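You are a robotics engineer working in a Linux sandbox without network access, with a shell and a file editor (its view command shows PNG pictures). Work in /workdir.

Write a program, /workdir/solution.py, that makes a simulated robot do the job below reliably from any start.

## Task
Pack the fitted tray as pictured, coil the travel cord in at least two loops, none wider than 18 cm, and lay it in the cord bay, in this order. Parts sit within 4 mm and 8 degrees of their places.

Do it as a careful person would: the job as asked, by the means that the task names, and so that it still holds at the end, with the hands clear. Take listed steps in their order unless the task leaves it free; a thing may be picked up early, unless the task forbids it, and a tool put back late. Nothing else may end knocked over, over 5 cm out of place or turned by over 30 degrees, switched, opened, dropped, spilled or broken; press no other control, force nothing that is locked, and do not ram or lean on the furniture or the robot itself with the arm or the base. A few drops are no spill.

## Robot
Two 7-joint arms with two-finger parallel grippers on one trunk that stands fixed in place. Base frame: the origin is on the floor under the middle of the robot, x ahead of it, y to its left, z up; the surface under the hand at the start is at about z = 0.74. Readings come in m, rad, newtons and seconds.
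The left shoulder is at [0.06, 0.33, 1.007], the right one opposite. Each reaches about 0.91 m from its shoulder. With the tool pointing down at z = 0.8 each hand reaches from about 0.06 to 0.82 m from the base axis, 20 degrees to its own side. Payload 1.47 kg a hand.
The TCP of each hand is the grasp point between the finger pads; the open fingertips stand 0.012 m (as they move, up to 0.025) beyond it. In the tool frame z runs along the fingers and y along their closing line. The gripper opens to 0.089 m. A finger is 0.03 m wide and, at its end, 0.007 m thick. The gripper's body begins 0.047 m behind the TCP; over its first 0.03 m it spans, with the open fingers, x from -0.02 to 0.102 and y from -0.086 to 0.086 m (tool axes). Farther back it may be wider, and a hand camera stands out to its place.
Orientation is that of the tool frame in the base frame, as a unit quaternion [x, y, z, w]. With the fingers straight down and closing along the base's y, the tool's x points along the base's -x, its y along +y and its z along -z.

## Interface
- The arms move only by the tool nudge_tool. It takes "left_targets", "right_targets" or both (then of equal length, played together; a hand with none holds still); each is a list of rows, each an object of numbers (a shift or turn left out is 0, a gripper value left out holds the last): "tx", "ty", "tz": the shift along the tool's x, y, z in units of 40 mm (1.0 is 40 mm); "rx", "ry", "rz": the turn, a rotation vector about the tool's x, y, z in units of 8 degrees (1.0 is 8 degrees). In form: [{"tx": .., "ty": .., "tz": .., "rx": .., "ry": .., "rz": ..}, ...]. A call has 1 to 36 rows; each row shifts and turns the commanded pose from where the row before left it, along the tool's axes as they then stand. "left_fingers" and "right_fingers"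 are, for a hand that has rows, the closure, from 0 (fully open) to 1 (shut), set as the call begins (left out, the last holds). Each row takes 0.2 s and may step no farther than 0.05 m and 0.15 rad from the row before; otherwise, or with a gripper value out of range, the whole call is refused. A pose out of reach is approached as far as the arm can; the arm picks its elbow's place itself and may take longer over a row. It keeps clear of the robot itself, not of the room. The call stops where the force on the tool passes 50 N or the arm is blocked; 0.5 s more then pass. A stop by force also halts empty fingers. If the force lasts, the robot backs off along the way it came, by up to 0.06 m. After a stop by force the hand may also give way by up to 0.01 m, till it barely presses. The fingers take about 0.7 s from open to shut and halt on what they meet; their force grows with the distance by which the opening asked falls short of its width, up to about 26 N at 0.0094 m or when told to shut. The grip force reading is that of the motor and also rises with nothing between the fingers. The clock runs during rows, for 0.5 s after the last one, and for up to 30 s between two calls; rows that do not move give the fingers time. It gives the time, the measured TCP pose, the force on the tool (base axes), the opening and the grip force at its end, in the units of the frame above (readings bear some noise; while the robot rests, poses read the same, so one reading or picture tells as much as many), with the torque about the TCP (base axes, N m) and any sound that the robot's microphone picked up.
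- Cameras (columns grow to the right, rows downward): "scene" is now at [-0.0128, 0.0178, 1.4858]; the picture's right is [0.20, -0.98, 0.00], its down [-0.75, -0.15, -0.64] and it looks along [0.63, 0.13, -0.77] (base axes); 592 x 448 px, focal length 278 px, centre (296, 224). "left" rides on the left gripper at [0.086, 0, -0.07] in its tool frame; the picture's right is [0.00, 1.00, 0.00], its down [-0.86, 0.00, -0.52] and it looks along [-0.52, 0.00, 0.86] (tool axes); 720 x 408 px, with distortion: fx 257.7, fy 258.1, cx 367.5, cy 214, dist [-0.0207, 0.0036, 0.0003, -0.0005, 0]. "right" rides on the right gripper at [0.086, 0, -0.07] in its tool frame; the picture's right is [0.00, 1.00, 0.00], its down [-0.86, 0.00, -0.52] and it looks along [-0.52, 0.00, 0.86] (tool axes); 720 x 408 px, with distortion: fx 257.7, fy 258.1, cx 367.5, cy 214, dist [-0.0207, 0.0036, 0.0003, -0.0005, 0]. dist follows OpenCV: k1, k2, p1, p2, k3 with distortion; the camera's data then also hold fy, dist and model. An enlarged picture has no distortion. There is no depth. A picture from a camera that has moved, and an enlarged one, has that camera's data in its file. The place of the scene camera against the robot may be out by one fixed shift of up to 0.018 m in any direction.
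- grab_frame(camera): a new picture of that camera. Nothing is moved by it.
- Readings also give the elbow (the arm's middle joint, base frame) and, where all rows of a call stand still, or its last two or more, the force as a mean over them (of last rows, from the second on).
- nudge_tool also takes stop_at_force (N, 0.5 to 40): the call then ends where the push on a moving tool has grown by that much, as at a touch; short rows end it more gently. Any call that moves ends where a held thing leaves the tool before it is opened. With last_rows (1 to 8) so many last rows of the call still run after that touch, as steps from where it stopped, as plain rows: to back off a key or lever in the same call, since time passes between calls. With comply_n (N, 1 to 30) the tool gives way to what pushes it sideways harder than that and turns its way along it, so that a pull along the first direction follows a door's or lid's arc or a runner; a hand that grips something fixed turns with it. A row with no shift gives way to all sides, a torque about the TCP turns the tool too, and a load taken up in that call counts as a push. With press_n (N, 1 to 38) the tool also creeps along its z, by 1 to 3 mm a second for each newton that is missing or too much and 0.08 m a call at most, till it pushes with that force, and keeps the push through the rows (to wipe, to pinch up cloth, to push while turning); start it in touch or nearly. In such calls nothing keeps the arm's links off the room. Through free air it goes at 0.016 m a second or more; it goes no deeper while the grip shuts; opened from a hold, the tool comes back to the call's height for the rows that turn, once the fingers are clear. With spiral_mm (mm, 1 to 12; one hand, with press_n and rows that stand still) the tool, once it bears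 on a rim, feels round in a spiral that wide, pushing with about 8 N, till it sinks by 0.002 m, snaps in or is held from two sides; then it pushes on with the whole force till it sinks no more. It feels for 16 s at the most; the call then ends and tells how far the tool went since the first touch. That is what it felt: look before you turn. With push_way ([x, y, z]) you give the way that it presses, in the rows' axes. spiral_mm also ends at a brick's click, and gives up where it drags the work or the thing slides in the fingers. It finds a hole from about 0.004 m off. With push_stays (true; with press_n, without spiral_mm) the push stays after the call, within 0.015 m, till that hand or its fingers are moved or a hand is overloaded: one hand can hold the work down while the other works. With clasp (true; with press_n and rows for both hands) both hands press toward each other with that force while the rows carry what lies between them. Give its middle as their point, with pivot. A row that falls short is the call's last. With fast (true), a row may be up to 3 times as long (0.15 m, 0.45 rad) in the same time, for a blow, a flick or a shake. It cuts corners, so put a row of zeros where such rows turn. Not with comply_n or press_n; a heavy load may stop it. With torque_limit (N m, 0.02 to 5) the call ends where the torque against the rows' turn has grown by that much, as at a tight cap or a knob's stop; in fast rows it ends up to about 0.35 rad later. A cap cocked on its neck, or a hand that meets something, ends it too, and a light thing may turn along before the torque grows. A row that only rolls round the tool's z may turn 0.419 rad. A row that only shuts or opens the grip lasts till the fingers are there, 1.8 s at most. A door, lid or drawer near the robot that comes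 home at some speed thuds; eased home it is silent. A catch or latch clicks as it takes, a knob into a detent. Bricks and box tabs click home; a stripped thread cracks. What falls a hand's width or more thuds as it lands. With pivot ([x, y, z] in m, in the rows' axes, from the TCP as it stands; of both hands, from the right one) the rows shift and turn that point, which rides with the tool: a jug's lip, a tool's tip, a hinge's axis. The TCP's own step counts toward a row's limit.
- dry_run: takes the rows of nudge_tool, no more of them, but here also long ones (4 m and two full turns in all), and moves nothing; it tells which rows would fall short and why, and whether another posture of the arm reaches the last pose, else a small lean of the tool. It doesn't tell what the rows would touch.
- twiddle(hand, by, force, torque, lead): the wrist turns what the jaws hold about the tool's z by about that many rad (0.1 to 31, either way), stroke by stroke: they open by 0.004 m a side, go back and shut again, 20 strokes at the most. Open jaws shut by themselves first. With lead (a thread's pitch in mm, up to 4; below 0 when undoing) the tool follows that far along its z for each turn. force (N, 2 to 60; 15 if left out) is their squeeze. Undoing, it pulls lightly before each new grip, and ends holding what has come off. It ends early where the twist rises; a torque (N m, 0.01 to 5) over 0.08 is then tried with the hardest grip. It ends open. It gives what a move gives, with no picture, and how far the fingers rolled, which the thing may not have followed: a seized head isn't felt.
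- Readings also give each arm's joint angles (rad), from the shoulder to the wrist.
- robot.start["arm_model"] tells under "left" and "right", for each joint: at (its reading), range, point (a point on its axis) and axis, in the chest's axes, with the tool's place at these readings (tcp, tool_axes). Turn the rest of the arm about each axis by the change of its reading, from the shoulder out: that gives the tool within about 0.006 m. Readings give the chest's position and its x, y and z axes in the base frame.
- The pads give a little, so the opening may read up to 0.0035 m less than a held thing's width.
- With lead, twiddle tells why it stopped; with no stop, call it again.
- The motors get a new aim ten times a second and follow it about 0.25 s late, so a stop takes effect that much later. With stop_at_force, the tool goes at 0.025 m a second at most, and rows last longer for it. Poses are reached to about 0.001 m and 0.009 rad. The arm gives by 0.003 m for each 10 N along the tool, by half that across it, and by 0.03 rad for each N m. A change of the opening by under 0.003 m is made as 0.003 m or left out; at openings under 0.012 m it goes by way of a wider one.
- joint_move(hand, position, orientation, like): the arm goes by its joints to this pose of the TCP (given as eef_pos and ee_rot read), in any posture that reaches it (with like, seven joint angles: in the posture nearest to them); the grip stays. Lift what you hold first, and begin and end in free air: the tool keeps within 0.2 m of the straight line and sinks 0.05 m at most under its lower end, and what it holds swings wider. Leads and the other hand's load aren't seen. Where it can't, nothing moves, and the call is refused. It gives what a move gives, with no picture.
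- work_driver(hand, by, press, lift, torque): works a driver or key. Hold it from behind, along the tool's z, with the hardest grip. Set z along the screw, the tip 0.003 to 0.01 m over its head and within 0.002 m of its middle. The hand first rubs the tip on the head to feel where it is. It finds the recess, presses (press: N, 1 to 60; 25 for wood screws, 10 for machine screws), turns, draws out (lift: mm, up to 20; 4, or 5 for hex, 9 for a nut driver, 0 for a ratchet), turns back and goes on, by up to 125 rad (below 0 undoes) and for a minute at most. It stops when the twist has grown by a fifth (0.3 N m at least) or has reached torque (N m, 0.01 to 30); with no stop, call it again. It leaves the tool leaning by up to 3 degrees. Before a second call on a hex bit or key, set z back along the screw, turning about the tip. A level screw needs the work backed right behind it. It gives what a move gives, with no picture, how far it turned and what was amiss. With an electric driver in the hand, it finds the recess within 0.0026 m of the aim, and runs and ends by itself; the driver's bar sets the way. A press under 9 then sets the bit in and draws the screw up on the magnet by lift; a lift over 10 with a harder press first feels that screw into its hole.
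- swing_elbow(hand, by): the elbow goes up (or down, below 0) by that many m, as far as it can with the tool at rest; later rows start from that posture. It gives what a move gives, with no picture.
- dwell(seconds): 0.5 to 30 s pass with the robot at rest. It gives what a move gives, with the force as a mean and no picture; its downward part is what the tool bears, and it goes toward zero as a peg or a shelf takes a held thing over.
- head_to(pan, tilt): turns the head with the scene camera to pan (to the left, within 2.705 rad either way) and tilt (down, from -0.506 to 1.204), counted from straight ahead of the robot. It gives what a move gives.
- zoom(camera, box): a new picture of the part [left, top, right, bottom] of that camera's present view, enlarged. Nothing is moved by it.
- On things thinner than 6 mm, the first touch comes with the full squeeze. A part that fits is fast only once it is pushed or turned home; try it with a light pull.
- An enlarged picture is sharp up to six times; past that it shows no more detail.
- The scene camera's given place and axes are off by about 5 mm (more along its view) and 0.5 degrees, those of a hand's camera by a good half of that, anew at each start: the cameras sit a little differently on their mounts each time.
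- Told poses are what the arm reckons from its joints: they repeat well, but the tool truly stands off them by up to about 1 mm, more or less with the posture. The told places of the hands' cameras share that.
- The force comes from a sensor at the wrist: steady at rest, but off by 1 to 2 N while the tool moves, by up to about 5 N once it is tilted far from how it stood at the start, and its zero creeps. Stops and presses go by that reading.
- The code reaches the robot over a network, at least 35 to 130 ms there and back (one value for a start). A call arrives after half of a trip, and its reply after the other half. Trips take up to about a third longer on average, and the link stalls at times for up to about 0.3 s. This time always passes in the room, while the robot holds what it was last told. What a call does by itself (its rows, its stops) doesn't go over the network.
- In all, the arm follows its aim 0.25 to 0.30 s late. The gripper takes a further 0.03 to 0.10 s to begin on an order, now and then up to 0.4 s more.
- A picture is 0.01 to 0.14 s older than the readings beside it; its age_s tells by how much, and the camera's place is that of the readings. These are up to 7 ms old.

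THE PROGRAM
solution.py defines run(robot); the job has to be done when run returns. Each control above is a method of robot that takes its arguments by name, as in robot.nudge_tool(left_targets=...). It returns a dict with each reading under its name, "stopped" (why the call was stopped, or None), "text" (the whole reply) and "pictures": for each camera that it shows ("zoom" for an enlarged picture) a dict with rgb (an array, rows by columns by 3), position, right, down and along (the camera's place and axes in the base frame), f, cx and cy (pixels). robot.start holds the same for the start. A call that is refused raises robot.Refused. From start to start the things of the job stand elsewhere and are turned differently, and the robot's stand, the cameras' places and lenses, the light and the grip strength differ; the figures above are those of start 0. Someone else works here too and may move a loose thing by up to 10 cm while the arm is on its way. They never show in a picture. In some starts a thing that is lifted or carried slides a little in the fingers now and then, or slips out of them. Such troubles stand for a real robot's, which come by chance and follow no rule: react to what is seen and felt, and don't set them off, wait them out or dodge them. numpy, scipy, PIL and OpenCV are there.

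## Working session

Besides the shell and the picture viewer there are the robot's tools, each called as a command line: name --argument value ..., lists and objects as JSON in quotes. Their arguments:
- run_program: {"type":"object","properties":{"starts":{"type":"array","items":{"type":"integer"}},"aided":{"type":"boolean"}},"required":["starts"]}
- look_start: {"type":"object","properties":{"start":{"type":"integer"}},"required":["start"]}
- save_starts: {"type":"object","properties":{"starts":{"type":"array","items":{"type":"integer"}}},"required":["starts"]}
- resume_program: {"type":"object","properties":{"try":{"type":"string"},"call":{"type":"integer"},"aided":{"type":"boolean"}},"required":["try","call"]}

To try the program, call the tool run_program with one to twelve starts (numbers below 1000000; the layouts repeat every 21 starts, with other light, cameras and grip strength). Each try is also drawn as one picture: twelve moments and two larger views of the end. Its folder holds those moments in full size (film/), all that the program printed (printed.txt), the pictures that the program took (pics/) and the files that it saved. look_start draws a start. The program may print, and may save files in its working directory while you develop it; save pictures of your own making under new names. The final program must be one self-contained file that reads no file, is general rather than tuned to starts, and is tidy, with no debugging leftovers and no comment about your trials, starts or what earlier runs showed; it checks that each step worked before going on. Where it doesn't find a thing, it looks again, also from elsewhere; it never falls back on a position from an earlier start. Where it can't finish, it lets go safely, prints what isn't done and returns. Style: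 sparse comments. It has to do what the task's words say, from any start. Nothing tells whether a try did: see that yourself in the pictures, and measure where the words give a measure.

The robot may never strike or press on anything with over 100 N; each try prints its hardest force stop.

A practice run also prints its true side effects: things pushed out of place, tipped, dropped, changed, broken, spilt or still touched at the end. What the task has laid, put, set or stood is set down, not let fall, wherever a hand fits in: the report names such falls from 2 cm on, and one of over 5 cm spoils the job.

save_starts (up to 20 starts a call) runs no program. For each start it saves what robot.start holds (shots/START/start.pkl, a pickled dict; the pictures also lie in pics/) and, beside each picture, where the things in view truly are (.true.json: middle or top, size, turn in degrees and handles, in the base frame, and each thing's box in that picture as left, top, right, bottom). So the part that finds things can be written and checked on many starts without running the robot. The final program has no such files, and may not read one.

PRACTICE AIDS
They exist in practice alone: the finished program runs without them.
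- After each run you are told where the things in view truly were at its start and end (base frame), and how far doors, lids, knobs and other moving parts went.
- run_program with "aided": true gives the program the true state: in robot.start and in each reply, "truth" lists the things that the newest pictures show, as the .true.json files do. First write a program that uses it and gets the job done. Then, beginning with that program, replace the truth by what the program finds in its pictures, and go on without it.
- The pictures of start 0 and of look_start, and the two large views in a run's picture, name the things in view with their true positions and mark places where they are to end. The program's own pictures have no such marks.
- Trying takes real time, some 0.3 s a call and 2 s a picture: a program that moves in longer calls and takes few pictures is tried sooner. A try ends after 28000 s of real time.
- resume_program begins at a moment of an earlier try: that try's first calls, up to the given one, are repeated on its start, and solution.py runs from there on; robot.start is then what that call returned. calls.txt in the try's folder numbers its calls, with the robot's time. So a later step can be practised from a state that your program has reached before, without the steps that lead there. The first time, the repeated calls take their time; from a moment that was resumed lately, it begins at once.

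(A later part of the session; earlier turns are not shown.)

```bash
cd /workdir && cat dev/src/00_head.py dev/src/10_arm.py dev/src/20_view.py dev/src/30_fit.py
```

```text
"""Pack the fitted tray as its leaflet shows, then coil the travel cord into the cord bay."""
import collections
import itertools

import cv2
import numpy as np
from scipy.ndimage import gaussian_filter1d, maximum_filter1d
from scipy.optimize import least_squares
from scipy.spatial import cKDTree
from scipy.spatial.transform import Rotation as Rot

TABLE = 0.74
FLOOR = TABLE + 0.005
RIM = TABLE + 0.0288
UP = np.array([0.0, 0.0, 1.0])
FULL_GAP = 0.0889


class Trouble(Exception):
    """A step did not work out and may be tried again."""


def vec(*values):
    return np.array(values, float)


def unit(v):
    return v / (np.linalg.norm(v, axis=-1, keepdims=True) + 1e-12)


def turn(rotvec):
    return Rot.from_rotvec(rotvec).as_matrix()


def yawed(angle):
    return turn(np.multiply.outer(angle, UP))


def rotvec(R):
    return Rot.from_matrix(R).as_rotvec()


def spin_of(R):
    """The part of a rotation that is a turn about the vertical."""
    return wrap(2 * np.arctan2(*Rot.from_matrix(R).as_quat()[2:]))


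def heading(v):
    return np.arctan2(v[..., 1], v[..., 0])


def wrap(angle, period=2 * np.pi):
    return (angle + period / 2) % period - period / 2


def resample(line, step):
    """Evenly spaced points along a line of points."""
    length = np.r_[0, np.linalg.norm(np.diff(line[:, :3], axis=0), axis=1).cumsum()]
    s = np.linspace(0, length[-1], int(length[-1] / step) + 2)
    return np.array([np.interp(s, length, column) for column in line.T]).T


def aim(yaw=0.0, pitch=0.0, roll=0.0):
    """Fingers down, tipped toward the heading yaw by pitch; at roll 0 the camera leads."""
    return Rot.from_euler("ZYZ", [yaw, -pitch, roll]).as_matrix() @ np.diag([1.0, -1.0, -1.0])


# ---------------------------------------------------------------- arms

def tip_depth(gap):
    """How far the fingertips stand beyond the TCP at this opening."""
    return np.sqrt(0.055 ** 2 - (gap / 2 - 0.009) ** 2) - 0.03004


class Chain:
    """Kinematics of one arm, for many postures at once."""

    def __init__(self, start, side):
        model = start["arm_model"][side]
        origin, axes = np.array(start["chest position"]), np.array(start["chest axes"])
        self.at = np.array(model["at"])
        self.low, self.high = np.array(model["range"]).T
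        self.points = origin + np.array(model["point"]) @ axes
        self.axes = unit(np.array(model["axis"]) @ axes)
        self.tcp = origin + np.array(model["tcp"]) @ axes
        self.tool = turn(rotvec((np.array(model["tool_axes"]) @ axes).T))
        self.cross = np.array([np.cross(np.eye(3), a) for a in self.axes])
        self.shoulder = self.points[0]

    def forward(self, q):
        q = np.atleast_2d(q)
        R, t = np.tile(np.eye(3), (len(q), 1, 1)), np.zeros((len(q), 3))
        points, axes = np.zeros((2, len(q), 7, 3))
        for i, K in enumerate(self.cross):
            points[:, i], axes[:, i] = R @ self.points[i] + t, R @ self.axes[i]
            d = (q[:, i] - self.at[i])[:, None, None]
            R = R @ (np.eye(3) + np.sin(d) * K + (1 - np.cos(d)) * (K @ K))
            t = points[:, i] - R @ self.points[i]
        return R @ self.tcp + t, R @ self.tool, points, axes

    def near_enough(self, p, R):
        """A quick test that leaves out poses far beyond the arm's reach."""
        return np.linalg.norm(p - 0.247 * R[:, :, 2] - self.shoulder, axis=1) < 0.73

    def inverse(self, p, R, q=None, steps=40, swivel=0.0):
        """Joint angles with the elbow high, and how far they miss the pose."""
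        p, R = np.atleast_2d(p), np.reshape(R, (-1, 3, 3))
        if q is None:
            q = np.tile([0, 0.3, 0, 1.5, 0, 1.3, 0], (len(p), 1))
            q[:, 0] = np.sign(self.axes[0, 2]) * heading(p - self.shoulder)
            _, Q, _, axes = self.forward(q)
            Q = turn(np.cross(Q[:, :, 2], R[:, :, 2])) @ Q
            sine = (np.cross(Q[:, :, 0], R[:, :, 0]) * R[:, :, 2]).sum(1) * (axes[:, 6, 2] * -1).round()
            q[:, 6] = np.arctan2(sine, (Q[:, :, 0] * R[:, :, 0]).sum(1))
        q = np.array(np.broadcast_to(q, (len(p), 7)))
        for i in range(steps):
            t, Q, points, axes = self.forward(q)
            miss = np.c_[p - t, 0.3 * rotvec(R @ Q.transpose(0, 2, 1))]
            Jt = np.concatenate([np.cross(axes, t[:, None] - points), 0.3 * axes], 2)
            J = Jt.transpose(0, 2, 1)
            wish = np.zeros_like(q)
            wish[:, 2] = 0.3 * (swivel - q[:, 2]) * (i < steps - 8)
            rest = miss[..., None] - J @ wish[..., None]
            step = wish + (Jt @ np.linalg.solve(J @ Jt + 4e-4 * np.eye(6), rest))[..., 0]
            step *= np.minimum(1, 0.4 / (np.abs(step).max(1, keepdims=True) + 1e-9))
            q = np.clip(q + step, self.low + 0.05, self.high - 0.05)
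        return q, np.linalg.norm(miss, axis=1)


class Link:
    """The robot together with its newest readings."""

    def __init__(self, robot):
        self.robot, self.reading = robot, dict(robot.start)

    def call(self, control, **arguments):
        try:
            reply = getattr(self.robot, control)(**arguments)
        except self.robot.Refused as refusal:
            raise Trouble(f"{control} was refused: {refusal}") from None
        self.reading.update(reply)
        return reply


class Hand:
    def __init__(self, link, side):
        self.link, self.side = link, side
        self.chain = Chain(link.reading, side)
        self.mount, self.tint = np.zeros(6), None

    def read(self, name):
        return np.array(self.link.reading[f"{self.side}_{name}"], float)

    @property
    def p(self):
        return self.read("eef_pos")

    @property
    def R(self):
        return Rot.from_quat(self.read("ee_rot")).as_matrix()

    @property
    def gap(self):
        return float(self.read("finger_gap"))

    def rows(self, poses, step=0.035):
        p, R, rows = self.p, self.R, []
        for q, Q in poses:
            spin = rotvec(R.T @ Q)
            n = max(1, int(np.ceil(max(np.linalg.norm(q - p) / step, np.linalg.norm(spin) / 0.135))))
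            for i in range(n):
                values = np.r_[(q - p) @ R @ turn(spin * i / n) / 0.04, np.degrees(spin) / 8] / n
                rows.append(dict(zip(("tx", "ty", "tz", "rx", "ry", "rz"), values.tolist())))
            p, R = q, Q
        return rows

    def follow(self, poses, step=0.035, **options):
        """Move through the poses; gives the reason if the move was stopped."""
        rows = self.rows(poses, step)
        for i in range(0, len(rows), 36):
            reply = self.link.call("nudge_tool", **{f"{self.side}_targets": rows[i:i + 36]}, **options)
            if reply["stopped"]:
                return reply["stopped"]
        return None

    def move(self, p, R=None, step=0.035, **options):
        return self.follow([(np.array(p, float), self.R if R is None else R)], step, **options)

    def jump(self, p, R, like=None):
        """Go to a pose in free air by the joints."""
        if like is None:
            q, miss = self.chain.inverse(p, R)
            if miss[0] > 0.002:
                raise Trouble("a pose is out of reach")
            like = q[0]
        reply = self.link.call("joint_move", hand=self.side, position=np.array(p, float).tolist(),
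                               orientation=Rot.from_matrix(R).as_quat().tolist(), like=like.tolist())
        if reply["stopped"]:
            raise Trouble(f"the {self.side} arm was stopped: {reply['stopped']}")

    def fingers(self, gap):
        closure = float(np.clip(1 - gap / FULL_GAP, 0, 1))
        self.link.call("nudge_tool", **{f"{self.side}_targets": [{}], f"{self.side}_fingers": closure})
        return self.gap

    def look(self, point=None, size=0.1):
        """An undistorted picture: the whole view, or enlarged round a point."""
        box = [0, 0, 720, 408]
        if point is not None:
            c = ((point - self.p) @ self.R - CAMERA_AT) @ CAMERA_AXES
            half = np.clip(129 * size / c[2], 34, 204) * vec(720 / 408, 1)
            middle = np.clip(vec(367, 214) + 258 * c[:2] / c[2], half, vec(720, 408) - half)
            box = np.r_[middle - half, middle + half].round().astype(int).tolist()
        picture = self.link.call("zoom", camera=self.side, box=box)["pictures"]["zoom"]
        return View(picture, self.p, self.gap, self.mount, self.tint)


# ---------------------------------------------------------------- pictures

CAMERA_AT = vec(0.086, 0, -0.07)
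CAMERA_AXES = turn(rotvec(np.array([[0, 1, 0], [-0.8565, 0, -0.5161], [-0.5161, 0, 0.8565]]).T))


def box_points(x, y, z):
    return np.array(list(itertools.product(x, y, z)), float)


def gripper_pieces(gap):
    """Convex pieces that cover the gripper, in tool axes."""
    tip, half = tip_depth(gap), gap / 2
    pieces = [box_points((-0.02, 0.03), (-0.06, 0.06), (-0.065, -0.047))]
    for sign in (-1, 1):
        pad = box_points((-0.016, 0.016), (half - 0.001, half + 0.008), (tip - 0.045, tip + 0.001))
        back = box_points((-0.016, 0.016), (half, half + 0.017), (tip - 0.045, tip - 0.02))
        lever = box_points((-0.016, 0.018), (0.005, half * 0.6 + 0.055), (-0.06, -0.05))
        pieces += [np.r_[pad, back] * [1, sign, 1], np.r_[back[::2], lever] * [1, sign, 1]]
    return pieces


def hand_pieces(gap):
    """The same for the whole hand with its camera."""
    ring = yawed(np.arange(12) * np.pi / 6)[:, :, 0]
    palm = np.r_[box_points((-0.02, 0.02), (-0.04, 0.04), [-0.047]), 0.046 * ring - 0.125 * UP, 0.046 * ring - 0.2 * UP]
    bracket = np.r_[box_points((0.08, 0.095), (-0.007, 0.007), [-0.085]), box_points([0.03], (-0.007, 0.007), (-0.11, -0.125))]
    return [*gripper_pieces(gap), palm, bracket, box_points((0.075, 0.105), (-0.016, 0.016), (-0.065, -0.095))]


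class View:
    """A picture of a hand camera with its place; mount is that hand's correction."""

    def __init__(self, picture, tcp, gap, mount, tint=None):
        self.rgb = cv2.GaussianBlur(np.asarray(picture["rgb"], np.float32), (0, 0), 0.7)
        self.f, self.centre = picture["f"], vec(picture["cx"], picture["cy"]) - 0.5
        self.told = turn(rotvec(np.array([picture["right"], picture["down"], picture["along"]]).T))
        self.tcp, self.gap, self.tool = tcp, gap, self.told @ CAMERA_AXES.T
        self.tint, self.paints = tint, None
        self.place(mount)

    def place(self, mount):
        self.p = self.tcp + self.tool @ CAMERA_AT + self.told @ mount[:3]
        self.axes = self.told @ turn(mount[3:])

    def project(self, X):
        c = (X - self.p) @ self.axes
        return self.centre + self.f * c[..., :2] / np.maximum(c[..., 2:], 1e-3)

    def scale(self, X):
        """Pixels per metre at this point."""
        return self.f / np.linalg.norm(X - self.p)

    def on_plane(self, uv, z):
        ray = np.concatenate([(uv - self.centre) / self.f, np.ones_like(uv[..., :1])], -1) @ self.axes.T
        return self.p + ray * (z - self.p[2]) / np.minimum(ray[..., 2:], -1e-3)

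    def cover(self, pieces):
        mask = np.zeros(self.rgb.shape[:2], np.uint8)
        for piece in pieces:
            hull = cv2.convexHull(np.clip(self.project(piece), -2e4, 2e4).astype(np.float32))
            cv2.fillConvexPoly(mask, (hull * 8).round().astype(np.int32), 1, shift=3)
        return mask > 0

    def gripper(self):
        return self.cover([self.tcp + piece @ self.tool.T for piece in gripper_pieces(self.gap)])


def sample(image, uv, outside=np.nan):
    """Interpolated values of an image at any array of pixel places."""
    flat = np.asarray(uv, np.float32).reshape(-1, 2)
    grid = np.r_[flat, np.zeros((1024 - len(flat) % 1024, 2), np.float32)].reshape(-1, 1024, 2)
    values = cv2.remap(image, grid, None, cv2.INTER_LINEAR, borderMode=cv2.BORDER_CONSTANT,
                       borderValue=(outside,) * 4)
    return values.reshape(-1, *image.shape[2:])[:len(flat)].reshape(*uv.shape[:-1], *image.shape[2:])


def disc(radius):
    return cv2.getStructuringElement(cv2.MORPH_ELLIPSE, (2 * int(round(radius)) + 1,) * 2)


def viewpoint(eye, target, facing=0.0):
    """The tool pose at which its camera looks from eye at target, the picture's top toward facing."""
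    along = unit(target - eye)
    right = unit(np.cross(along, yawed(facing)[:, 0] + 0.3 * UP))
    R = np.array([right, np.cross(along, right), along]).T @ CAMERA_AXES.T
    return eye - R @ CAMERA_AT, R


# ---------------------------------------------------------------- fitting models to edges

def find_edges(image, uv, normals, reach, falling=False):
    """Distance along each normal to the nearest clear edge (bright to dark if falling), else NaN."""
    steps = np.arange(-reach - 1, reach + 1.1, 0.5)
    profile = sample(image, uv[:, None] + steps[:, None] * normals[:, None])
    slope = profile[:, :-2] - profile[:, 2:]
    slope = slope if falling else np.linalg.norm(slope, axis=2) / 1.7
    hidden, slope = np.isnan(slope).any(1), np.nan_to_num(slope)
    peaks = np.where((slope[:, 1:-1] >= slope[:, :-2]) & (slope[:, 1:-1] >= slope[:, 2:]), slope[:, 1:-1], 0)
    i = (np.sqrt(peaks.clip(0)) * np.exp(-0.5 * (steps[2:-2] / reach) ** 2)).argmax(1)
    a, b, c = (slope[np.arange(len(uv)), i + k] for k in range(3))
    offset = steps[i + 2] + 0.25 * np.clip((a - c) / (a - 2 * b + c - 1e-9), -1, 1)
    return np.where((peaks[np.arange(len(uv)), i] > 2) & ~hidden, offset, np.nan)


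def settle(guess, spread, gather, reaches):
    """Robust fit; gather(x, reach) finds edges and gives their distances as a function of x.

    Gives the parameters and the share of the visible edge points that agree with them."""
    guess, spread = np.array(guess, float), np.array(spread, float)
    x, error = guess, np.zeros(0)
    for reach in reaches:
        distances = gather(x, reach)
        error = distances(x)
        J = np.array([distances(x + 1e-5 * e) - error for e in np.eye(len(x))]).T / 1e-5
        found, step = ~np.isnan(error), np.zeros(len(x))
        J, r = J[found], error[found]
        for scale in np.geomspace(reach, max(0.5, reach / 6), 6):
            w = 0.3 / (1 + ((r + J @ step) / scale) ** 2) / max(1, reach / 3) ** 2
            step = -np.linalg.solve((J.T * w) @ J + np.diag(spread ** -2), J.T @ (w * r) + (x - guess) / spread ** 2)
        x = x + step
        error[found] += J @ step
    return x, (np.abs(error) < 1.2).sum() / max(len(error), 30)


def masked(view, pieces=()):
    """The picture with the gripper and these pieces blanked out."""
    image = view.rgb.copy()
    image[view.gripper() | view.cover(pieces)] = np.nan
    return image
```

```bash
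cd /workdir && cat dev/src/35_tray.py dev/src/40_parts.py
```

```text
# ---------------------------------------------------------------- the tray

TRAY_HALF = vec(0.125, 0.188)
RING_TOP = TABLE + 0.0175
RINGS = {"nozzle": (0.090, 0.150, 0.0282), "spray": (0.090, 0.028, 0.0167), "diffuser": (0.010, 0.048, 0.0427)}
RING_WALL = 0.0024


def tray_edges(eye, inner):
    """Points on the tray's level edges, and their bright-to-dark directions, in its own frame."""
    edges = []

    def line(a, b, z, way):
        points = np.linspace([*a, z], [*b, z], int(np.linalg.norm(np.subtract(a, b)) / 0.006))
        edges.append(np.c_[points, np.tile([*way, 0], (len(points), 1))])

    for way in vec([1, 0], [-1, 0], [0, 1], [0, -1]):
        side = way[::-1] * (TRAY_HALF - 0.015)
        z = RIM if inner or eye[:2] @ way < np.abs(way) @ TRAY_HALF else TABLE
        line(way * TRAY_HALF - side, way * TRAY_HALF + side, z, way)
        if inner:
            middle, side = vec(0.090, 0.085) + way * [0.0211, 0.0242], way[::-1] * 0.017
            line(middle - side, middle + side, RING_TOP, way)
    if inner:
        for sign in (-1, 1):
            line((0.0452 + sign * 0.0018, -0.17), (0.0452 + sign * 0.0018, -0.02), RIM, (sign, 0))
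            line((-0.045, -0.0102 + sign * 0.0018), (0.035, -0.0102 + sign * 0.0018), RIM, (0, sign))
        for x, y, radius in RINGS.values():
            ways = yawed(np.arange(0, 2 * np.pi, 0.005 / radius))[:, :, 0]
            edges.append(np.c_[vec(x, y, RING_TOP) + radius * ways, -ways])
            edges.append(np.c_[vec(x, y, RING_TOP) + (radius + RING_WALL) * ways, ways])
    return np.split(np.concatenate(edges), 2, axis=1)


def from_tray(tray, points):
    return points @ yawed(tray[2]).T + [tray[0], tray[1], 0]


def to_tray(tray, points):
    return (points - [tray[0], tray[1], 0]) @ yawed(tray[2])


def warmth(image):
    return np.log((image[..., 0] + 4) / (image[..., 2] + 4))


def spot_tray(view):
    """Rough pose (x, y, yaw) of the warm rectangle on the cool table, or None."""
    step = 0.004
    image = warmth(masked(view))
    middle = view.on_plane(view.centre, TABLE) * [1, 1, 0]
    grid = np.mgrid[-100:101, -125:126, 0:1][..., 0].transpose(1, 2, 0) * step + UP * (TABLE + 0.015)
    a, b = np.round(2 * TRAY_HALF / step / 2).astype(int)
    best = (0.08, None)
    for yaw in np.radians(np.arange(-20, 21, 4)):
        points = middle + grid @ yawed(yaw).T
        flat = sample(image, view.project(points))
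        known = np.isfinite(flat).astype(np.float32)

        def mean(top, bottom, left, right):
            kernel = np.zeros((2 * a + 13, 2 * b + 13), np.float32)
            kernel[top:bottom, left:right] = 1
            total, count = (cv2.filter2D(m, -1, kernel, borderType=cv2.BORDER_CONSTANT)
                            for m in (np.nan_to_num(flat), known))
            return np.where(count > 0.25 * kernel.sum(), total / (count + 1), np.nan)

        steps = [mean(6, 12, 6, -6) - mean(0, 6, 6, -6), mean(6, -6, 6, 12) - mean(6, -6, 0, 6),
                 mean(6, -6, -12, -6) - mean(6, -6, -6, None)]
        score = np.nan_to_num(np.prod(np.clip(steps, 0, None), 0) ** (1 / 3))
        i = np.unravel_index(score.argmax(), score.shape)
        if score[i] > best[0]:
            best = (score[i], vec(*points[i][:2], yaw))
    return best[1]


def fit_tray(views, tray, hidden=(), hands=None, reaches=(9, 5, 3, 2, 1.5)):
    """The tray's pose from its edges; with hands (one for each view) their camera mounts are fitted too."""
    images = [masked(view, hidden) for view in views]
    owners = list(dict.fromkeys(hands or []))

    def mount(x):
        for view, hand in zip(views, hands or []):
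            view.place(x[3 + 6 * owners.index(hand):][:6])

    def gather(x, reach):
        mount(x)
        marks = []
        for view, image in zip(views, images):
            image = image[..., 0].copy() if reach < 4 else 100 * warmth(image)
            points, ways = tray_edges(to_tray(x, view.p), reach < 4)
            uv, out, on = (view.project(from_tray(x, points + 1e-4 * d)) for d in (0, ways, np.cross(ways, UP)))
            normals = unit(on - uv)[:, ::-1] * [1, -1]
            normals *= np.sign((normals * (out - uv)).sum(1))[:, None]
            seen = np.isfinite(sample(image, uv))
            uv, normals = uv[seen], normals[seen]
            offsets = find_edges(image, uv, normals, reach * max(1, view.scale(from_tray(x, UP * RIM)) / 800), True)
            marks.append((points[seen], uv + offsets[:, None] * normals, normals))

        def distances(y):
            mount(y)
            return np.concatenate([((view.project(from_tray(y, points)) - uv) * normals).sum(1)
                                   for view, (points, uv, normals) in zip(views, marks)])
        return distances

    x, share = settle(np.concatenate([tray] + [hand.mount for hand in owners]),
                      [0.02, 0.02, 0.05] + [0.004, 0.004, 0.005, 0.006, 0.006, 0.006] * len(owners), gather, reaches)
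    mount(x)
    for i, hand in enumerate(owners):
        hand.mount = x[3 + 6 * i:][:6]
    return x[:3], share


# ---------------------------------------------------------------- the parts

def loft(levels, a, b=None, power=2.0, corners=40):
    """Convex pieces between rounded sections along z, from millimetres."""
    angle = np.arange(corners) * 2 * np.pi / corners
    circle = np.c_[np.cos(angle), np.sin(angle)]
    sections = [np.c_[np.sign(circle) * np.abs(circle) ** (2 / e) * [x, y], np.full(corners, z)] / 1000
                for z, x, y, e in np.broadcast(levels, a, a if b is None else b, power)]
    return [np.r_[low, high] for low, high in zip(sections, sections[1:])]


def laid(pieces, way, at=(0, 0, 0)):
    """The same pieces with their z along a level direction."""
    axes = np.array([np.cross(UP, way), UP, way])
    return [piece @ axes + at for piece in pieces]


HANDLE_WAY = yawed(np.radians(-101.3))[:, 0]
SHAPES = {
    "diffuser": loft([0, 13, 18, 28.5, 36.5, 56], [40, 40, 37, 29.2, 25.5, 25.5]),
    "nozzle": loft([0, 15.5, 27.7, 35.6, 44.4, 54], [25.5, 25.5, 27.2, 27.6, 28, 28],
                   [25.5, 25.5, 20, 15.5, 10.4, 7.5], [2, 2, 2.3, 2.55, 2.7, 3]),
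    "adapter": loft([0, 38.5], 19, 16, 12) + loft([38.5, 40], [19, 17.8], [16, 14.8], 12),
    "spray": loft([0, 49.3], 14) + loft([49.3, 58], 10.3) + loft([58, 69.7], 5.6),
    "cap": loft([0, 22.6, 24], [14, 14, 12.55]),
    "brush": laid(loft([-75, -71, 7], [5, 8, 8]) + loft([7, 73], 15.7), vec(1, 0, 0), 0.0155 * UP),
    "dryer": laid(loft([0, 3, 10, 20, 32, 60, 80, 100, 120, 140, 162],
                       [8.5, 16.8, 24, 29.9, 34.5, 36.6, 33.6, 28.9, 25.1, 21.9, 20.7]), vec(1, 0, 0))
    + laid(loft([25, 52, 100, 119, 120, 136], [16.8, 17.8, 16.4, 13.1, 6.5, 5], [14, 14.8, 13.9, 12.7, 7.9, 4], 2.8),
           HANDLE_WAY, (0.054, 0, 0)),
    "plug": laid(loft([-34, -15.3, -13, 10.6, 13.3, 17.9], [5.4, 6.9, 9.6, 13.4, 16.9, 16.3],
                      [5.2, 7, 7.8, 9, 9, 9]), vec(1, 0, 0)),
}
MIDDLES = {name: np.concatenate(pieces).mean(0) for name, pieces in SHAPES.items()}


def frame(p, R):
    T = np.eye(4)
    T[:3, :3], T[:3, 3] = R, p
    return T


def moved(T, points):
    return points @ T[:3, :3].T + T[:3, 3]


def hinged(point, spin):
    """A turn about an axis through the point."""
    return frame(point - turn(spin) @ point, turn(spin))


def placed(name, T):
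    return [moved(T, piece) for piece in SHAPES[name]]


def outline(view, pieces, step):
    """Points that make up the silhouette of the pieces, and its outward normals in the picture."""
    hulls = []
    for piece in pieces:
        uv = view.project(piece)
        ring = cv2.convexHull(uv.astype(np.float32), returnPoints=False)[:, 0]
        ring = np.r_[ring, ring[0]]
        sides = np.diff(uv[ring], axis=0)
        normals = unit(sides)[:, ::-1] * [1, -1]
        hulls.append((piece[ring], np.r_[0, np.linalg.norm(sides, axis=1).cumsum()], normals,
                      (uv[ring[1:]] * normals).sum(1)))
    points, ways = [], []
    for corners, length, normals, _ in hulls:
        s = np.arange(step / 2, length[-1], max(step, length[-1] / 400))
        points.append(np.array([np.interp(s, length, c) for c in corners.T]).T)
        ways.append(normals[np.searchsorted(length, s) - 1])
    points, ways = np.concatenate(points), np.concatenate(ways)
    beyond = view.project(points) + 0.6 * ways
    free = np.all([(beyond @ normals.T - level).max(1) > 0 for _, _, normals, level in hulls], 0)
    return points[free], ways[free]


def fit_shape(name, T, views, spread, reaches, about=None, hidden=(), above=0):
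    """The pose near T at which the shape's silhouette meets the edges, and the share that does.

    spread: how far it may shift (m) and turn (rad) along the axes of the frame about; reaches in mm."""
    about = frame(T[:3, 3], np.eye(3)) if about is None else about
    free = np.flatnonzero(spread)
    images = [masked(view, hidden) for view in views]
    inside = np.linalg.solve(about, T)

    def pose(x):
        change = np.zeros(6)
        change[free] = x
        return about @ frame(change[:3], turn(change[3:])) @ inside

    def gather(x, reach):
        marks, now = [], pose(x)
        for view, image in zip(views, images):
            scale = view.scale(now[:3, 3]) / 1000
            points, normals = outline(view, placed(name, now), max(2.5, 2 * scale))
            seen = np.isfinite(sample(image, view.project(points))[:, 0]) & (points[:, 2] > above)
            if seen.sum() > 5:
                uv, normals = view.project(points[seen]), normals[seen]
                offsets = find_edges(image, uv, normals, max(1.5, reach * scale))
                marks.append((view, moved(np.linalg.inv(now), points[seen]), uv + offsets[:, None] * normals,
                              normals / max(scale, 0.7)))
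        return lambda y: np.concatenate([np.zeros(0)] + [
            ((view.project(moved(pose(y), points)) - uv) * normals).sum(1) for view, points, uv, normals in marks])

    x, share = settle(np.zeros(len(free)), np.array(spread)[free], gather, reaches)
    return pose(x), share
```

```bash
cd /workdir && cat dev/src/45_find.py dev/src/50_room.py dev/src/55_move.py
```

```text
# ---------------------------------------------------------------- finding the parts

# Logarithmic brightness, red/green and blue/green against the table, then the spread of each.
PAINTS = {
    "table": (-0.15, 0.0, 0.0, 0.3, 0.02, 0.02),
    "tray": (-0.15, 0.17, -0.22, 0.4, 0.03, 0.04),
    "grey": (-0.7, 0.06, -0.02, 0.3, 0.025, 0.02),
    "white": (0.0, 0.1, -0.07, 0.35, 0.028, 0.025),
    "black": (-1.7, 0.06, -0.04, 0.45, 0.08, 0.07),
    "pink": (-0.3, 0.5, 0.08, 0.45, 0.17, 0.07),
    "wood": (-0.7, 0.31, -0.32, 0.45, 0.07, 0.11),
    "blue": (-0.7, -0.26, 0.36, 0.4, 0.11, 0.12),
}
# The tray throws warm light on what stands in it.
WARMED = {"grey": vec(0, 0.075, -0.08), "white": vec(0, 0.04, -0.045), "black": vec(0, 0.11, -0.11)}
COATS = {
    "diffuser": ["black grey"] * 3 + ["black"] * 2,
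    "nozzle": ["grey"] * 4 + ["grey black"],
    "adapter": ["white grey", "white"],
    "spray": ["pink white", "white", "white"],
    "cap": ["pink"] * 2,
    "brush": ["wood", "wood", "wood black"],
    "dryer": ["blue black"] * 3 + ["blue"] * 5 + ["blue black"] * 7,
    "plug": ["black"] * 5,
}
POSTURES = {"dryer": frame(0.042 * UP, turn([0.24, 0.14, 0])), "plug": frame(0.009 * UP, np.eye(3))}
FALLS = {"nozzle": [(115, 0, 0)], "adapter": [(90, 0, 0), (0, 90, 0)], "spray": [(90, 0, 0)], "cap": [(90, 0, 0)]}
# The turn after which a part looks the same again; round parts have none.
PERIODS = {"nozzle": np.pi, "adapter": np.pi, "brush": 2 * np.pi, "dryer": 2 * np.pi, "plug": 2 * np.pi}


def tones(image):
    r, g, b = np.moveaxis(np.log(image + 6), -1, 0)
    return np.stack([(r + g + b) / 3, r - g, b - g], -1)


def table_tint(views, tray):
    """The colour of the table in one camera's pictures, taken round the front of the tray."""
    spots = from_tray(tray, box_points(np.arange(-0.3, 0.1, 0.01), np.arange(-0.35, 0.35, 0.01), [TABLE]))
    spots = spots[(np.abs(to_tray(tray, spots)[:, :2]) > TRAY_HALF + 0.04).any(1)]
    return np.nanmedian(np.concatenate([tones(sample(masked(view), view.project(spots))) for view in views]), 0)


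def paints(view):
    """How likely each pixel shows each paint; NaN on the gripper."""
    if view.paints is None:
        tone = tones(view.rgb) - view.tint.astype(np.float32)
        free = ~view.gripper()
        ground = [tone[..., 0][free & (np.abs(tone[..., 1:] - PAINTS[name][1:3]).max(2) < 0.04)] - brighter
                  for name, brighter in (("table", 0), ("tray", 0.12))]
        tone[..., 0] -= np.percentile(np.concatenate(ground + [np.zeros(200)]), 70)
        burnt = view.rgb.min(2) > np.where(tone[..., 0] > 0.12, 205, 249)
        tone[burnt, 1:] = PAINTS["white"][1:3]  # highlights lose their colour

        def fit(name, shift=0):
            middle, spread = np.float32(PAINTS[name]).reshape(2, 3)
            return (1 + (((tone - middle - np.float32(shift)) / spread) ** 2).sum(2) / 8) ** -5.5 / spread.prod()

        fits = {name: fit(name) for name in PAINTS}
        for name, shift in WARMED.items():
            fits[name] = 0.55 * fits[name] + 0.25 * fit(name, shift / 2) + 0.2 * fit(name, shift)
        total = np.where(free, sum(fits.values()) + 3, np.nan)
        view.paints = {name: fits[name] / total for name in fits}
    return view.paints


def coat(view, names):
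    return sum(paints(view)[name] for name in names.split())


def average(values, axis=None, default=0.0):
    """Mean of the known values, drawn toward the default where there are hardly any."""
    return (np.nansum(values, axis) + 0.5 * default) / (np.isfinite(values).sum(axis) + 0.5)


def likeness(name, T, views):
    """How well the colours inside the silhouette suit the part, in the worse half of the views."""
    rates = []
    for view in views:
        best = np.full(view.rgb.shape[:2], -1, np.float32)
        for piece, names in zip(placed(name, T), COATS[name]):
            mask = view.cover([piece.mean(0) + 0.9 * (piece - piece.mean(0))])
            best[mask] = np.maximum(best[mask], coat(view, names)[mask])
        if (best >= 0).sum() > 80:
            rates.append(best[best >= 0].mean())
    return np.mean(sorted(rates)[:len(rates) // 2 + 1]) if rates else 0.0


def distinctness(name, T, views):
    """How little of the part's colours there is just outside its silhouette."""
    rates = []
    for view in views:
        mask, scale = view.cover(placed(name, T)).astype(np.uint8), np.clip(view.scale(T[:3, 3]) / 1000, 0.5, 4)
        band = cv2.dilate(mask, disc(5 * scale)) > cv2.dilate(mask, disc(1.5 * scale))
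        rates.append(coat(view, " ".join(set(" ".join(COATS[name]).split())))[band])
    return 1 - average(np.concatenate(rates))


def guesses(name, views, spots, postures, count=4):
    """Likely poses of a part that lies in one of the postures at one of the spots, by colour alone."""
    inner, outer, images = [], [], []
    for piece, names in zip(SHAPES[name], COATS[name]):
        way = piece[2::10] - piece.mean(0)
        inner.append(piece.mean(0) + 0.7 * way)
        outer.append(piece[2::10] + 0.008 * unit(way))
        images.append([coat(view, names) for view in views])

    def rate(points, pictures):
        return average(np.array([sample(image, view.project(points)) for view, image in zip(views, pictures)]), 0, 0.3)

    core = len(inner) // 2
    rated = []
    for posture in postures:
        turned = frame(moved(posture, inner[core].mean(0)) * [-1, -1, 0], np.eye(3)) @ posture
        rough = rate(spots[:, None] + moved(turned, inner[core][::3]), images[core]).mean(1)
        near = spots[np.argsort(-rough)[:min(2500, (rough > 0.35).sum() + 1)], None]
        score = np.mean([rate(near + moved(turned, a), pictures).mean(1) ** 2
                         - 0.6 * rate(near + moved(turned, b), pictures).mean(1) ** 2
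                         for a, b, pictures in zip(inner, outer, images)], 0)
        rated += [(score[i], near[i, 0], turned) for i in np.argsort(-score)[:150]]
    picks = []
    for _, spot, turned in sorted(rated, key=lambda entry: -entry[0]):
        alike = [np.abs(turned[:2, :2] - other[:2, :2]).max() for at, other in picks if np.abs(spot - at).max() < 0.025]
        if len(picks) < count and len(alike) < 2 and min(alike, default=1) > 0.6:
            picks.append((spot, turned))
    return [frame(spot, np.eye(3)) @ turned for spot, turned in picks]


def best_fit(name, starts, views, spread, reaches, alone=False, **options):
    """The best pose reached from several starts, and its score from 0 to 1; alone if it has to stand out."""
    fits = [fit_shape(name, T, views, spread, reaches, **options) for T in starts]
    return max([(T, share * likeness(name, T, views) * (distinctness(name, T, views) if alone else 1))
                for T, share in fits], key=lambda fit: fit[1])


def closeness(name, T, views):
    """The score of a pose if each picture may be a little off; it tells like postures apart."""
    shares = np.array([fit_shape(name, T, [view], vec(0.003, 0.003, 0.003, 0, 0, 0), (3.5, 2.5, 1.5, 1.5))[1] for view in views])
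    return shares.sum() / max((shares > 0).sum(), min(2, len(views))) * likeness(name, T, views) * distinctness(name, T, views)


def grounded(name, R, spot=(0, 0, 0)):
    """The pose of a part so turned that rests with its middle over the spot."""
    points = np.concatenate(SHAPES[name]) @ R.T
    return frame(spot - vec(*points.mean(0)[:2], points[:, 2].min()), R)


def fallen(T):
    return T[2, 2] < 0.85


def find(name, views, spots, fall=None):
    """The best pose of a part that rests at one of the spots, upright or after this fall, and its score."""
    rest = POSTURES.get(name, np.eye(4)) if fall is None else grounded(name, turn(np.radians(fall)))
    period = PERIODS.get(name, 0.1) if fall is None else 2 * np.pi
    yaws = np.arange(0, period, np.pi / 16 if name in ("brush", "dryer", "plug", "spray") else np.pi / 8)
    spread = vec(0.01, 0.01, 0, 0, 0, 0.3 * (period > 1))
    starts = guesses(name, views, spots, [frame(0, yawed(yaw)) @ rest for yaw in yaws], 10 if period > 1 else 6)
    T, _ = best_fit(name, starts, views, spread, (7, 5, 3, 2), True)
    twists = {"nozzle": (0, -0.3, 0.3), "adapter": (0, np.pi / 2)}.get(name, (0,)) if fall is None else (0, np.pi, -0.4, 0.4)
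    for _ in range(2):
        middle = moved(T, MIDDLES[name]) * [1, 1, 0]
        starts = [frame(middle + shift, yawed(twist)) @ frame(-middle, np.eye(3)) @ T
                  for twist in twists for shift in box_points((-0.002, 0.002), (-0.002, 0.002), [0])]
        T, score = best_fit(name, starts + [T], views, spread, (4, 2.5, 1.5, 1.5), True)
    return T, score


def loosened(name, T, views):
    """The best pose near T of a part that may lean on something."""
    for lean in (0.4, 0.3, 0.15):
        about = frame(moved(T, MIDDLES[name]), np.eye(3))
        starts = [frame(0.015 * lean * UP, np.eye(3)) @ about @ frame(0, turn(lean * axis)) @ np.linalg.solve(about, T)
                  for axis in yawed(np.arange(6) * np.pi / 3)[:, :, 0]]
        T, _ = best_fit(name, starts + [T], views, vec(0.01, 0.01, 0.01, 0.3, 0.3, 0.3), (20 * lean, 3, 2, 1.5), True, about=about)
    return T


def blemish(T, height, views):
    """How uneven a part's end face at this height looks; a middling value if no view faces it."""
    face = box_points(*[np.arange(-11, 12) / 1000] * 2, [height])
    face, rates = moved(T, face[np.hypot(face[:, 0], face[:, 1]) < 0.0115]), []
    for view in views:
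        grey = sample(masked(view), view.project(face)).mean(1)
        if unit(view.p - face[0]) @ T[:3, 2] * (1 if height else -1) > 0.35 and np.isfinite(grey).all():
            rates.append(1 - np.divide(*np.percentile(grey, [3, 90])))
    return np.mean(rates) if rates else 0.3


def right_way_up(name, T, views):
    """The adapter and the cap have the same outline either way up; their holes tell the ends apart."""
    height = SHAPES[name][-1][:, 2].max()
    holes_on_top = blemish(T, height, views) - blemish(T, 0, views)
    if holes_on_top * {"adapter": 1, "cap": -1}.get(name, 0) < 0:
        return T @ frame(height * UP, turn([np.pi, 0, 0]))
    return T


# ---------------------------------------------------------------- what stands in the way

CELL = 0.004
CORNER = vec(-0.3, -0.9)
CELLS = np.mgrid[0:400, 0:420, 0:1][..., 0].transpose(1, 2, 0) * CELL + [*CORNER, TABLE]
TALL = 2.0
TRAY_BLOCKS = [  # x from, x to, y from, y to and height in mm, in the tray's frame
    (-125, 125, -188, 188, 5), (-125, -121, -188, 188, 29), (121, 125, -188, 188, 29), (-125, 125, -188, -184, 29),
    (-125, 125, 184, 188, 29), (43, 47, -188, -8, 29), (-55, 47, -12, -8, 29), (-35, 55, 3, 93, 18),
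    (62, 118, 9, 180, 18), (71, 99, -37, -17, 24), (63, 106, -177, -105, 24), (21, 38, 109, 171, 43),
    (-33, -17, 98, 180, 43), (-118, -112, 125, 155, 43), (-98, -53, 30, 54, 43)]


def stamp(heights, pieces):
    """Raise a height map to the tops of these convex pieces."""
    for piece in pieces:
        hull = cv2.convexHull(((piece[:, :2] - CORNER)[:, ::-1] / CELL * 8).round().astype(np.int32))
        layer = cv2.fillConvexPoly(np.zeros_like(heights), hull, float(piece[:, 2].max()), shift=3)
        np.maximum(heights, layer, out=heights)
    return heights


def hand_points(gap):
    """Points on the fingers, and on the rest of the hand, in tool axes."""
    tip, half, across = tip_depth(gap), gap / 2, np.linspace(-0.014, 0.014, 5)
    fingers = np.r_[box_points(across, (half, half + 0.007), (tip, tip - 0.008, tip - 0.016)),
                    box_points(across, (half, half + 0.007, half + 0.014), np.arange(tip - 0.024, -0.035, -0.008))]
    body = np.concatenate([
        box_points((-0.018, 0, 0.018), np.linspace(0, 0.6 * half + 0.055, 5), (-0.047, -0.07)),
        box_points((0.04, 0.06, 0.08, 0.1), (0.01, 0.028), (-0.047, -0.07, -0.09)),
        (0.042 * yawed(np.linspace(0, np.pi, 7))[:, None, :, 0] - np.outer(np.arange(0.08, 0.2, 0.022), UP)).reshape(-1, 3)])
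    return [np.r_[points, points * [1, -1, 1]] for points in (fingers, body)]


class Relief:
    """A height map that tells how far things stay above it."""

    def __init__(self, heights):
        self.maps = {0: heights}

    def at(self, points, radius=0):
        if radius not in self.maps:
            self.maps[radius] = cv2.dilate(self.maps[0], disc(radius / CELL))
        i = np.clip(((points[..., :2] - CORNER) / CELL).round().astype(int), 0, np.array(CELLS.shape[:2]) - 1)
        return self.maps[radius][i[..., 0], i[..., 1]]

    def above(self, p, R, points, radius):
        points = p[..., None, :] + points @ np.swapaxes(R, -1, -2)
        return (points[..., 2] - self.at(points, radius)).min(-1)

    def hand(self, p, R, gap, radius):
        fingers, body = hand_points(gap)
        return np.minimum(self.above(p, R, fingers, radius), self.above(p, R, body, radius + 0.008) - 0.004)

    def arm(self, joints):
        elbow, wrist = joints[:, 3:4], np.concatenate([joints[:, 5:], (joints[:, 3:4] + joints[:, 5:6]) / 2], 1)
        return np.min([(points[..., 2] - self.at(points, r)).min(1) - r for points, r in ((elbow, 0.09), (wrist, 0.06))], 0)


class Room:
    """The tray, the parts, and a height map of everything else."""

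    def __init__(self):
        self.tray, self.parts = None, {}
        self.seen = np.full(CELLS.shape[:2], TABLE, np.float32)
        self.walls = np.zeros(CELLS.shape[:2], bool)

    def carve(self, views, where):
        """Keep standing only what hides the bare table in all of these views."""
        bare = [cv2.GaussianBlur(coat(view, "table"), (0, 0), 0.7) for view in views]
        cells = np.argwhere(where & (CELLS[..., 0] > self.tray[0] - 0.36) & ~self.walls & ~self.on_tray(CELLS, 0.006))
        for z in np.r_[np.arange(TABLE, 0.83, 0.005), np.arange(0.83, 1.0, 0.015), TALL]:
            points = CELLS[tuple(cells.T)] + (min(z, 1.0) - TABLE) * UP
            values = np.array([sample(image, view.project(points)) for view, image in zip(views, bare)])
            free = (values > 0.7).any(0)
            known = free | (np.isfinite(values).sum(0) >= 2) | (z > TABLE)
            self.seen[tuple(cells[known].T)] = z
            cells = cells[known & ~free]
            if not len(cells):
                break

    def on_tray(self, points, margin=0.0):
        return (np.abs(to_tray(self.tray, points)[..., :2]) < TRAY_HALF + margin).all(-1)

    def tray_pieces(self):
        return [from_tray(self.tray, box_points(b[:2], b[2:4], b[4:]) / 1000) + TABLE * UP for b in TRAY_BLOCKS]

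    def find_walls(self):
        x, y, _ = np.moveaxis(CELLS - [*self.tray[:2], 0], -1, 0)
        tall = self.seen == TALL
        left = (tall[np.abs(x[:, 0] - 0.1) < 0.15].mean(0) > 0.85) & (y[0] > 0.3)
        back = (tall[:, np.abs(y[0] + 0.35) < 0.12].mean(1) > 0.85) & (x[:, 0] > 0.2)
        self.walls = (left.cumsum() > 0) | (back.cumsum() > 0)[:, None]

    def forget(self, name):
        """Take a known part out of the height map; its own shape stands for it."""
        if name in self.parts:
            footprint = stamp(np.zeros_like(self.seen), placed(name, self.parts[name]))
            self.seen[cv2.dilate(footprint, disc(8 if name == "dryer" else 3)) > 0] = TABLE

    def relief(self, without=None):
        heights = self.seen.copy()
        if self.tray is None:
            return Relief(heights)
        tall, run = heights == TALL, np.zeros_like(heights)
        for i in range(1, len(run)):
            run[i] = (run[i - 1] + CELL) * (heights[i] > TABLE + 0.05)
        behind = np.abs(CELLS[..., 1] - self.tray[1]) < 0.25
        leaning = TABLE + np.maximum(0.015 + 1.2 * run, 0.1 * ~behind)  # leaflets lean back
        heights[tall] = leaning[tall]
        heights[self.walls] = TALL
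        stamp(heights, self.tray_pieces())
        for name, T in self.parts.items():
            if name != without:
                stamp(heights, placed(name, T))
        return Relief(heights)


# ---------------------------------------------------------------- moving about

SAFE = 0.04


def outward(hand, p):
    return unit((p - hand.chain.shoulder) * [1, 1, 0])


class Bench:
    """Both arms in the room."""

    def __init__(self, robot):
        self.link, self.room = Link(robot), Room()
        self.hands = self.left, self.right = Hand(self.link, "left"), Hand(self.link, "right")

    def aloft(self, hand, relief, p, R, extra, q=None):
        """A pose well clear of everything that is reached from this one in a straight line."""
        gap, up = hand.gap, max(0, SAFE + extra - relief.hand(p, R, hand.gap, 0.024))
        spots = np.array([p + min(up, 0.3) * UP - pull * outward(hand, p) for pull in (0, 0.02, 0.04, 0.07, 0.1, 0.15, 0.2)])
        angles, miss = hand.chain.inverse(spots, np.tile(R, (len(spots), 1, 1)), q, swivel=0 if q is None else q[2])
        for spot, q in zip(spots[miss < 0.001], angles[miss < 0.001]):
            line = relief.hand(np.linspace(p, spot, 12), R, gap, 0.004)
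            if line.min() >= min(line[0], 0.01) - 0.001 and relief.hand(spot, R, gap, 0.024) > SAFE - 0.005:
                return spot, q
        return None

    def travel(self, hand, p, R):
        """Take the empty hand to a pose, over everything in between."""
        if np.linalg.norm(hand.p - p) < 0.004 and np.linalg.norm(rotvec(hand.R.T @ R)) < 0.03:
            return
        relief, now = self.room.relief(), hand.read("joint angles")
        for extra in (0, 0.03, 0.07, 0.12, 0.2):
            start, goal = self.aloft(hand, relief, hand.p, hand.R, extra, now), self.aloft(hand, relief, p, R, extra)
            if start is None or goal is None:
                continue
            tcp, tool, joints, _ = hand.chain.forward(np.linspace(start[1], goal[1], 20))
            if relief.hand(tcp, tool, hand.gap, 0.016).min() > SAFE - 0.015 and relief.arm(joints).min() > 0:
                if np.linalg.norm(start[0] - hand.p) > 0.002:
                    hand.move(start[0])
                hand.jump(goal[0], R, goal[1])
                if np.linalg.norm(goal[0] - p) > 0.002 and hand.move(p, R):
                    raise Trouble(f"the {hand.side} hand was held up on its way")
                return
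        raise Trouble(f"there is no clear way for the {hand.side} hand")

    def park(self, hand):
        side = 0.28 if hand is self.left else -0.45
        self.travel(hand, vec(0.33, side, 1.08), aim())

    def go(self, hand, p, R):
        """Travel with the other arm out of the way."""
        self.park(self.left if hand is self.right else self.right)
        try:
            self.travel(hand, p, R)
        except Trouble as why:
            log("via park:", why)  #D
            self.park(hand)
            self.travel(hand, p, R)

    def glance(self, hand, eye, target, facing, size=None):
        """A picture of the target from about there, or None if the hand cannot get there."""
        relief = self.room.relief()
        tries = [viewpoint(eye - pull * outward(hand, eye), target, np.radians(facing + more))
                 for pull in (0, 0.03, 0.06, 0.1, 0.15, 0.2) for more in (0, 30, -30)]
        p, R = map(np.array, zip(*tries))
        q, miss = hand.chain.inverse(p, R)
        fine = (miss < 0.001) & (relief.hand(p, R, hand.gap, 0.024) > SAFE) & (relief.arm(hand.chain.forward(q)[2]) > 0)
        for i in np.flatnonzero(fine)[:2]:
            try:
                self.go(hand, p[i], R[i])
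                return hand.look() if size is None else hand.look(target, size)
            except Trouble as why:
                log("glance:", why)  #D
        return None

    def tour(self, hand, centre, stops, size=None):
        """Pictures from several stops: (eye, target) from the centre, and the heading faced."""
        centre = vec(centre[0], centre[1], TABLE)
        views = [self.glance(hand, centre + eye, centre + [*target, 0], facing, size) for eye, target, facing in stops]
        views = [view for view in views if view is not None]
        if not views:
            raise Trouble(f"the {hand.side} hand cannot get a view")
        return views
```

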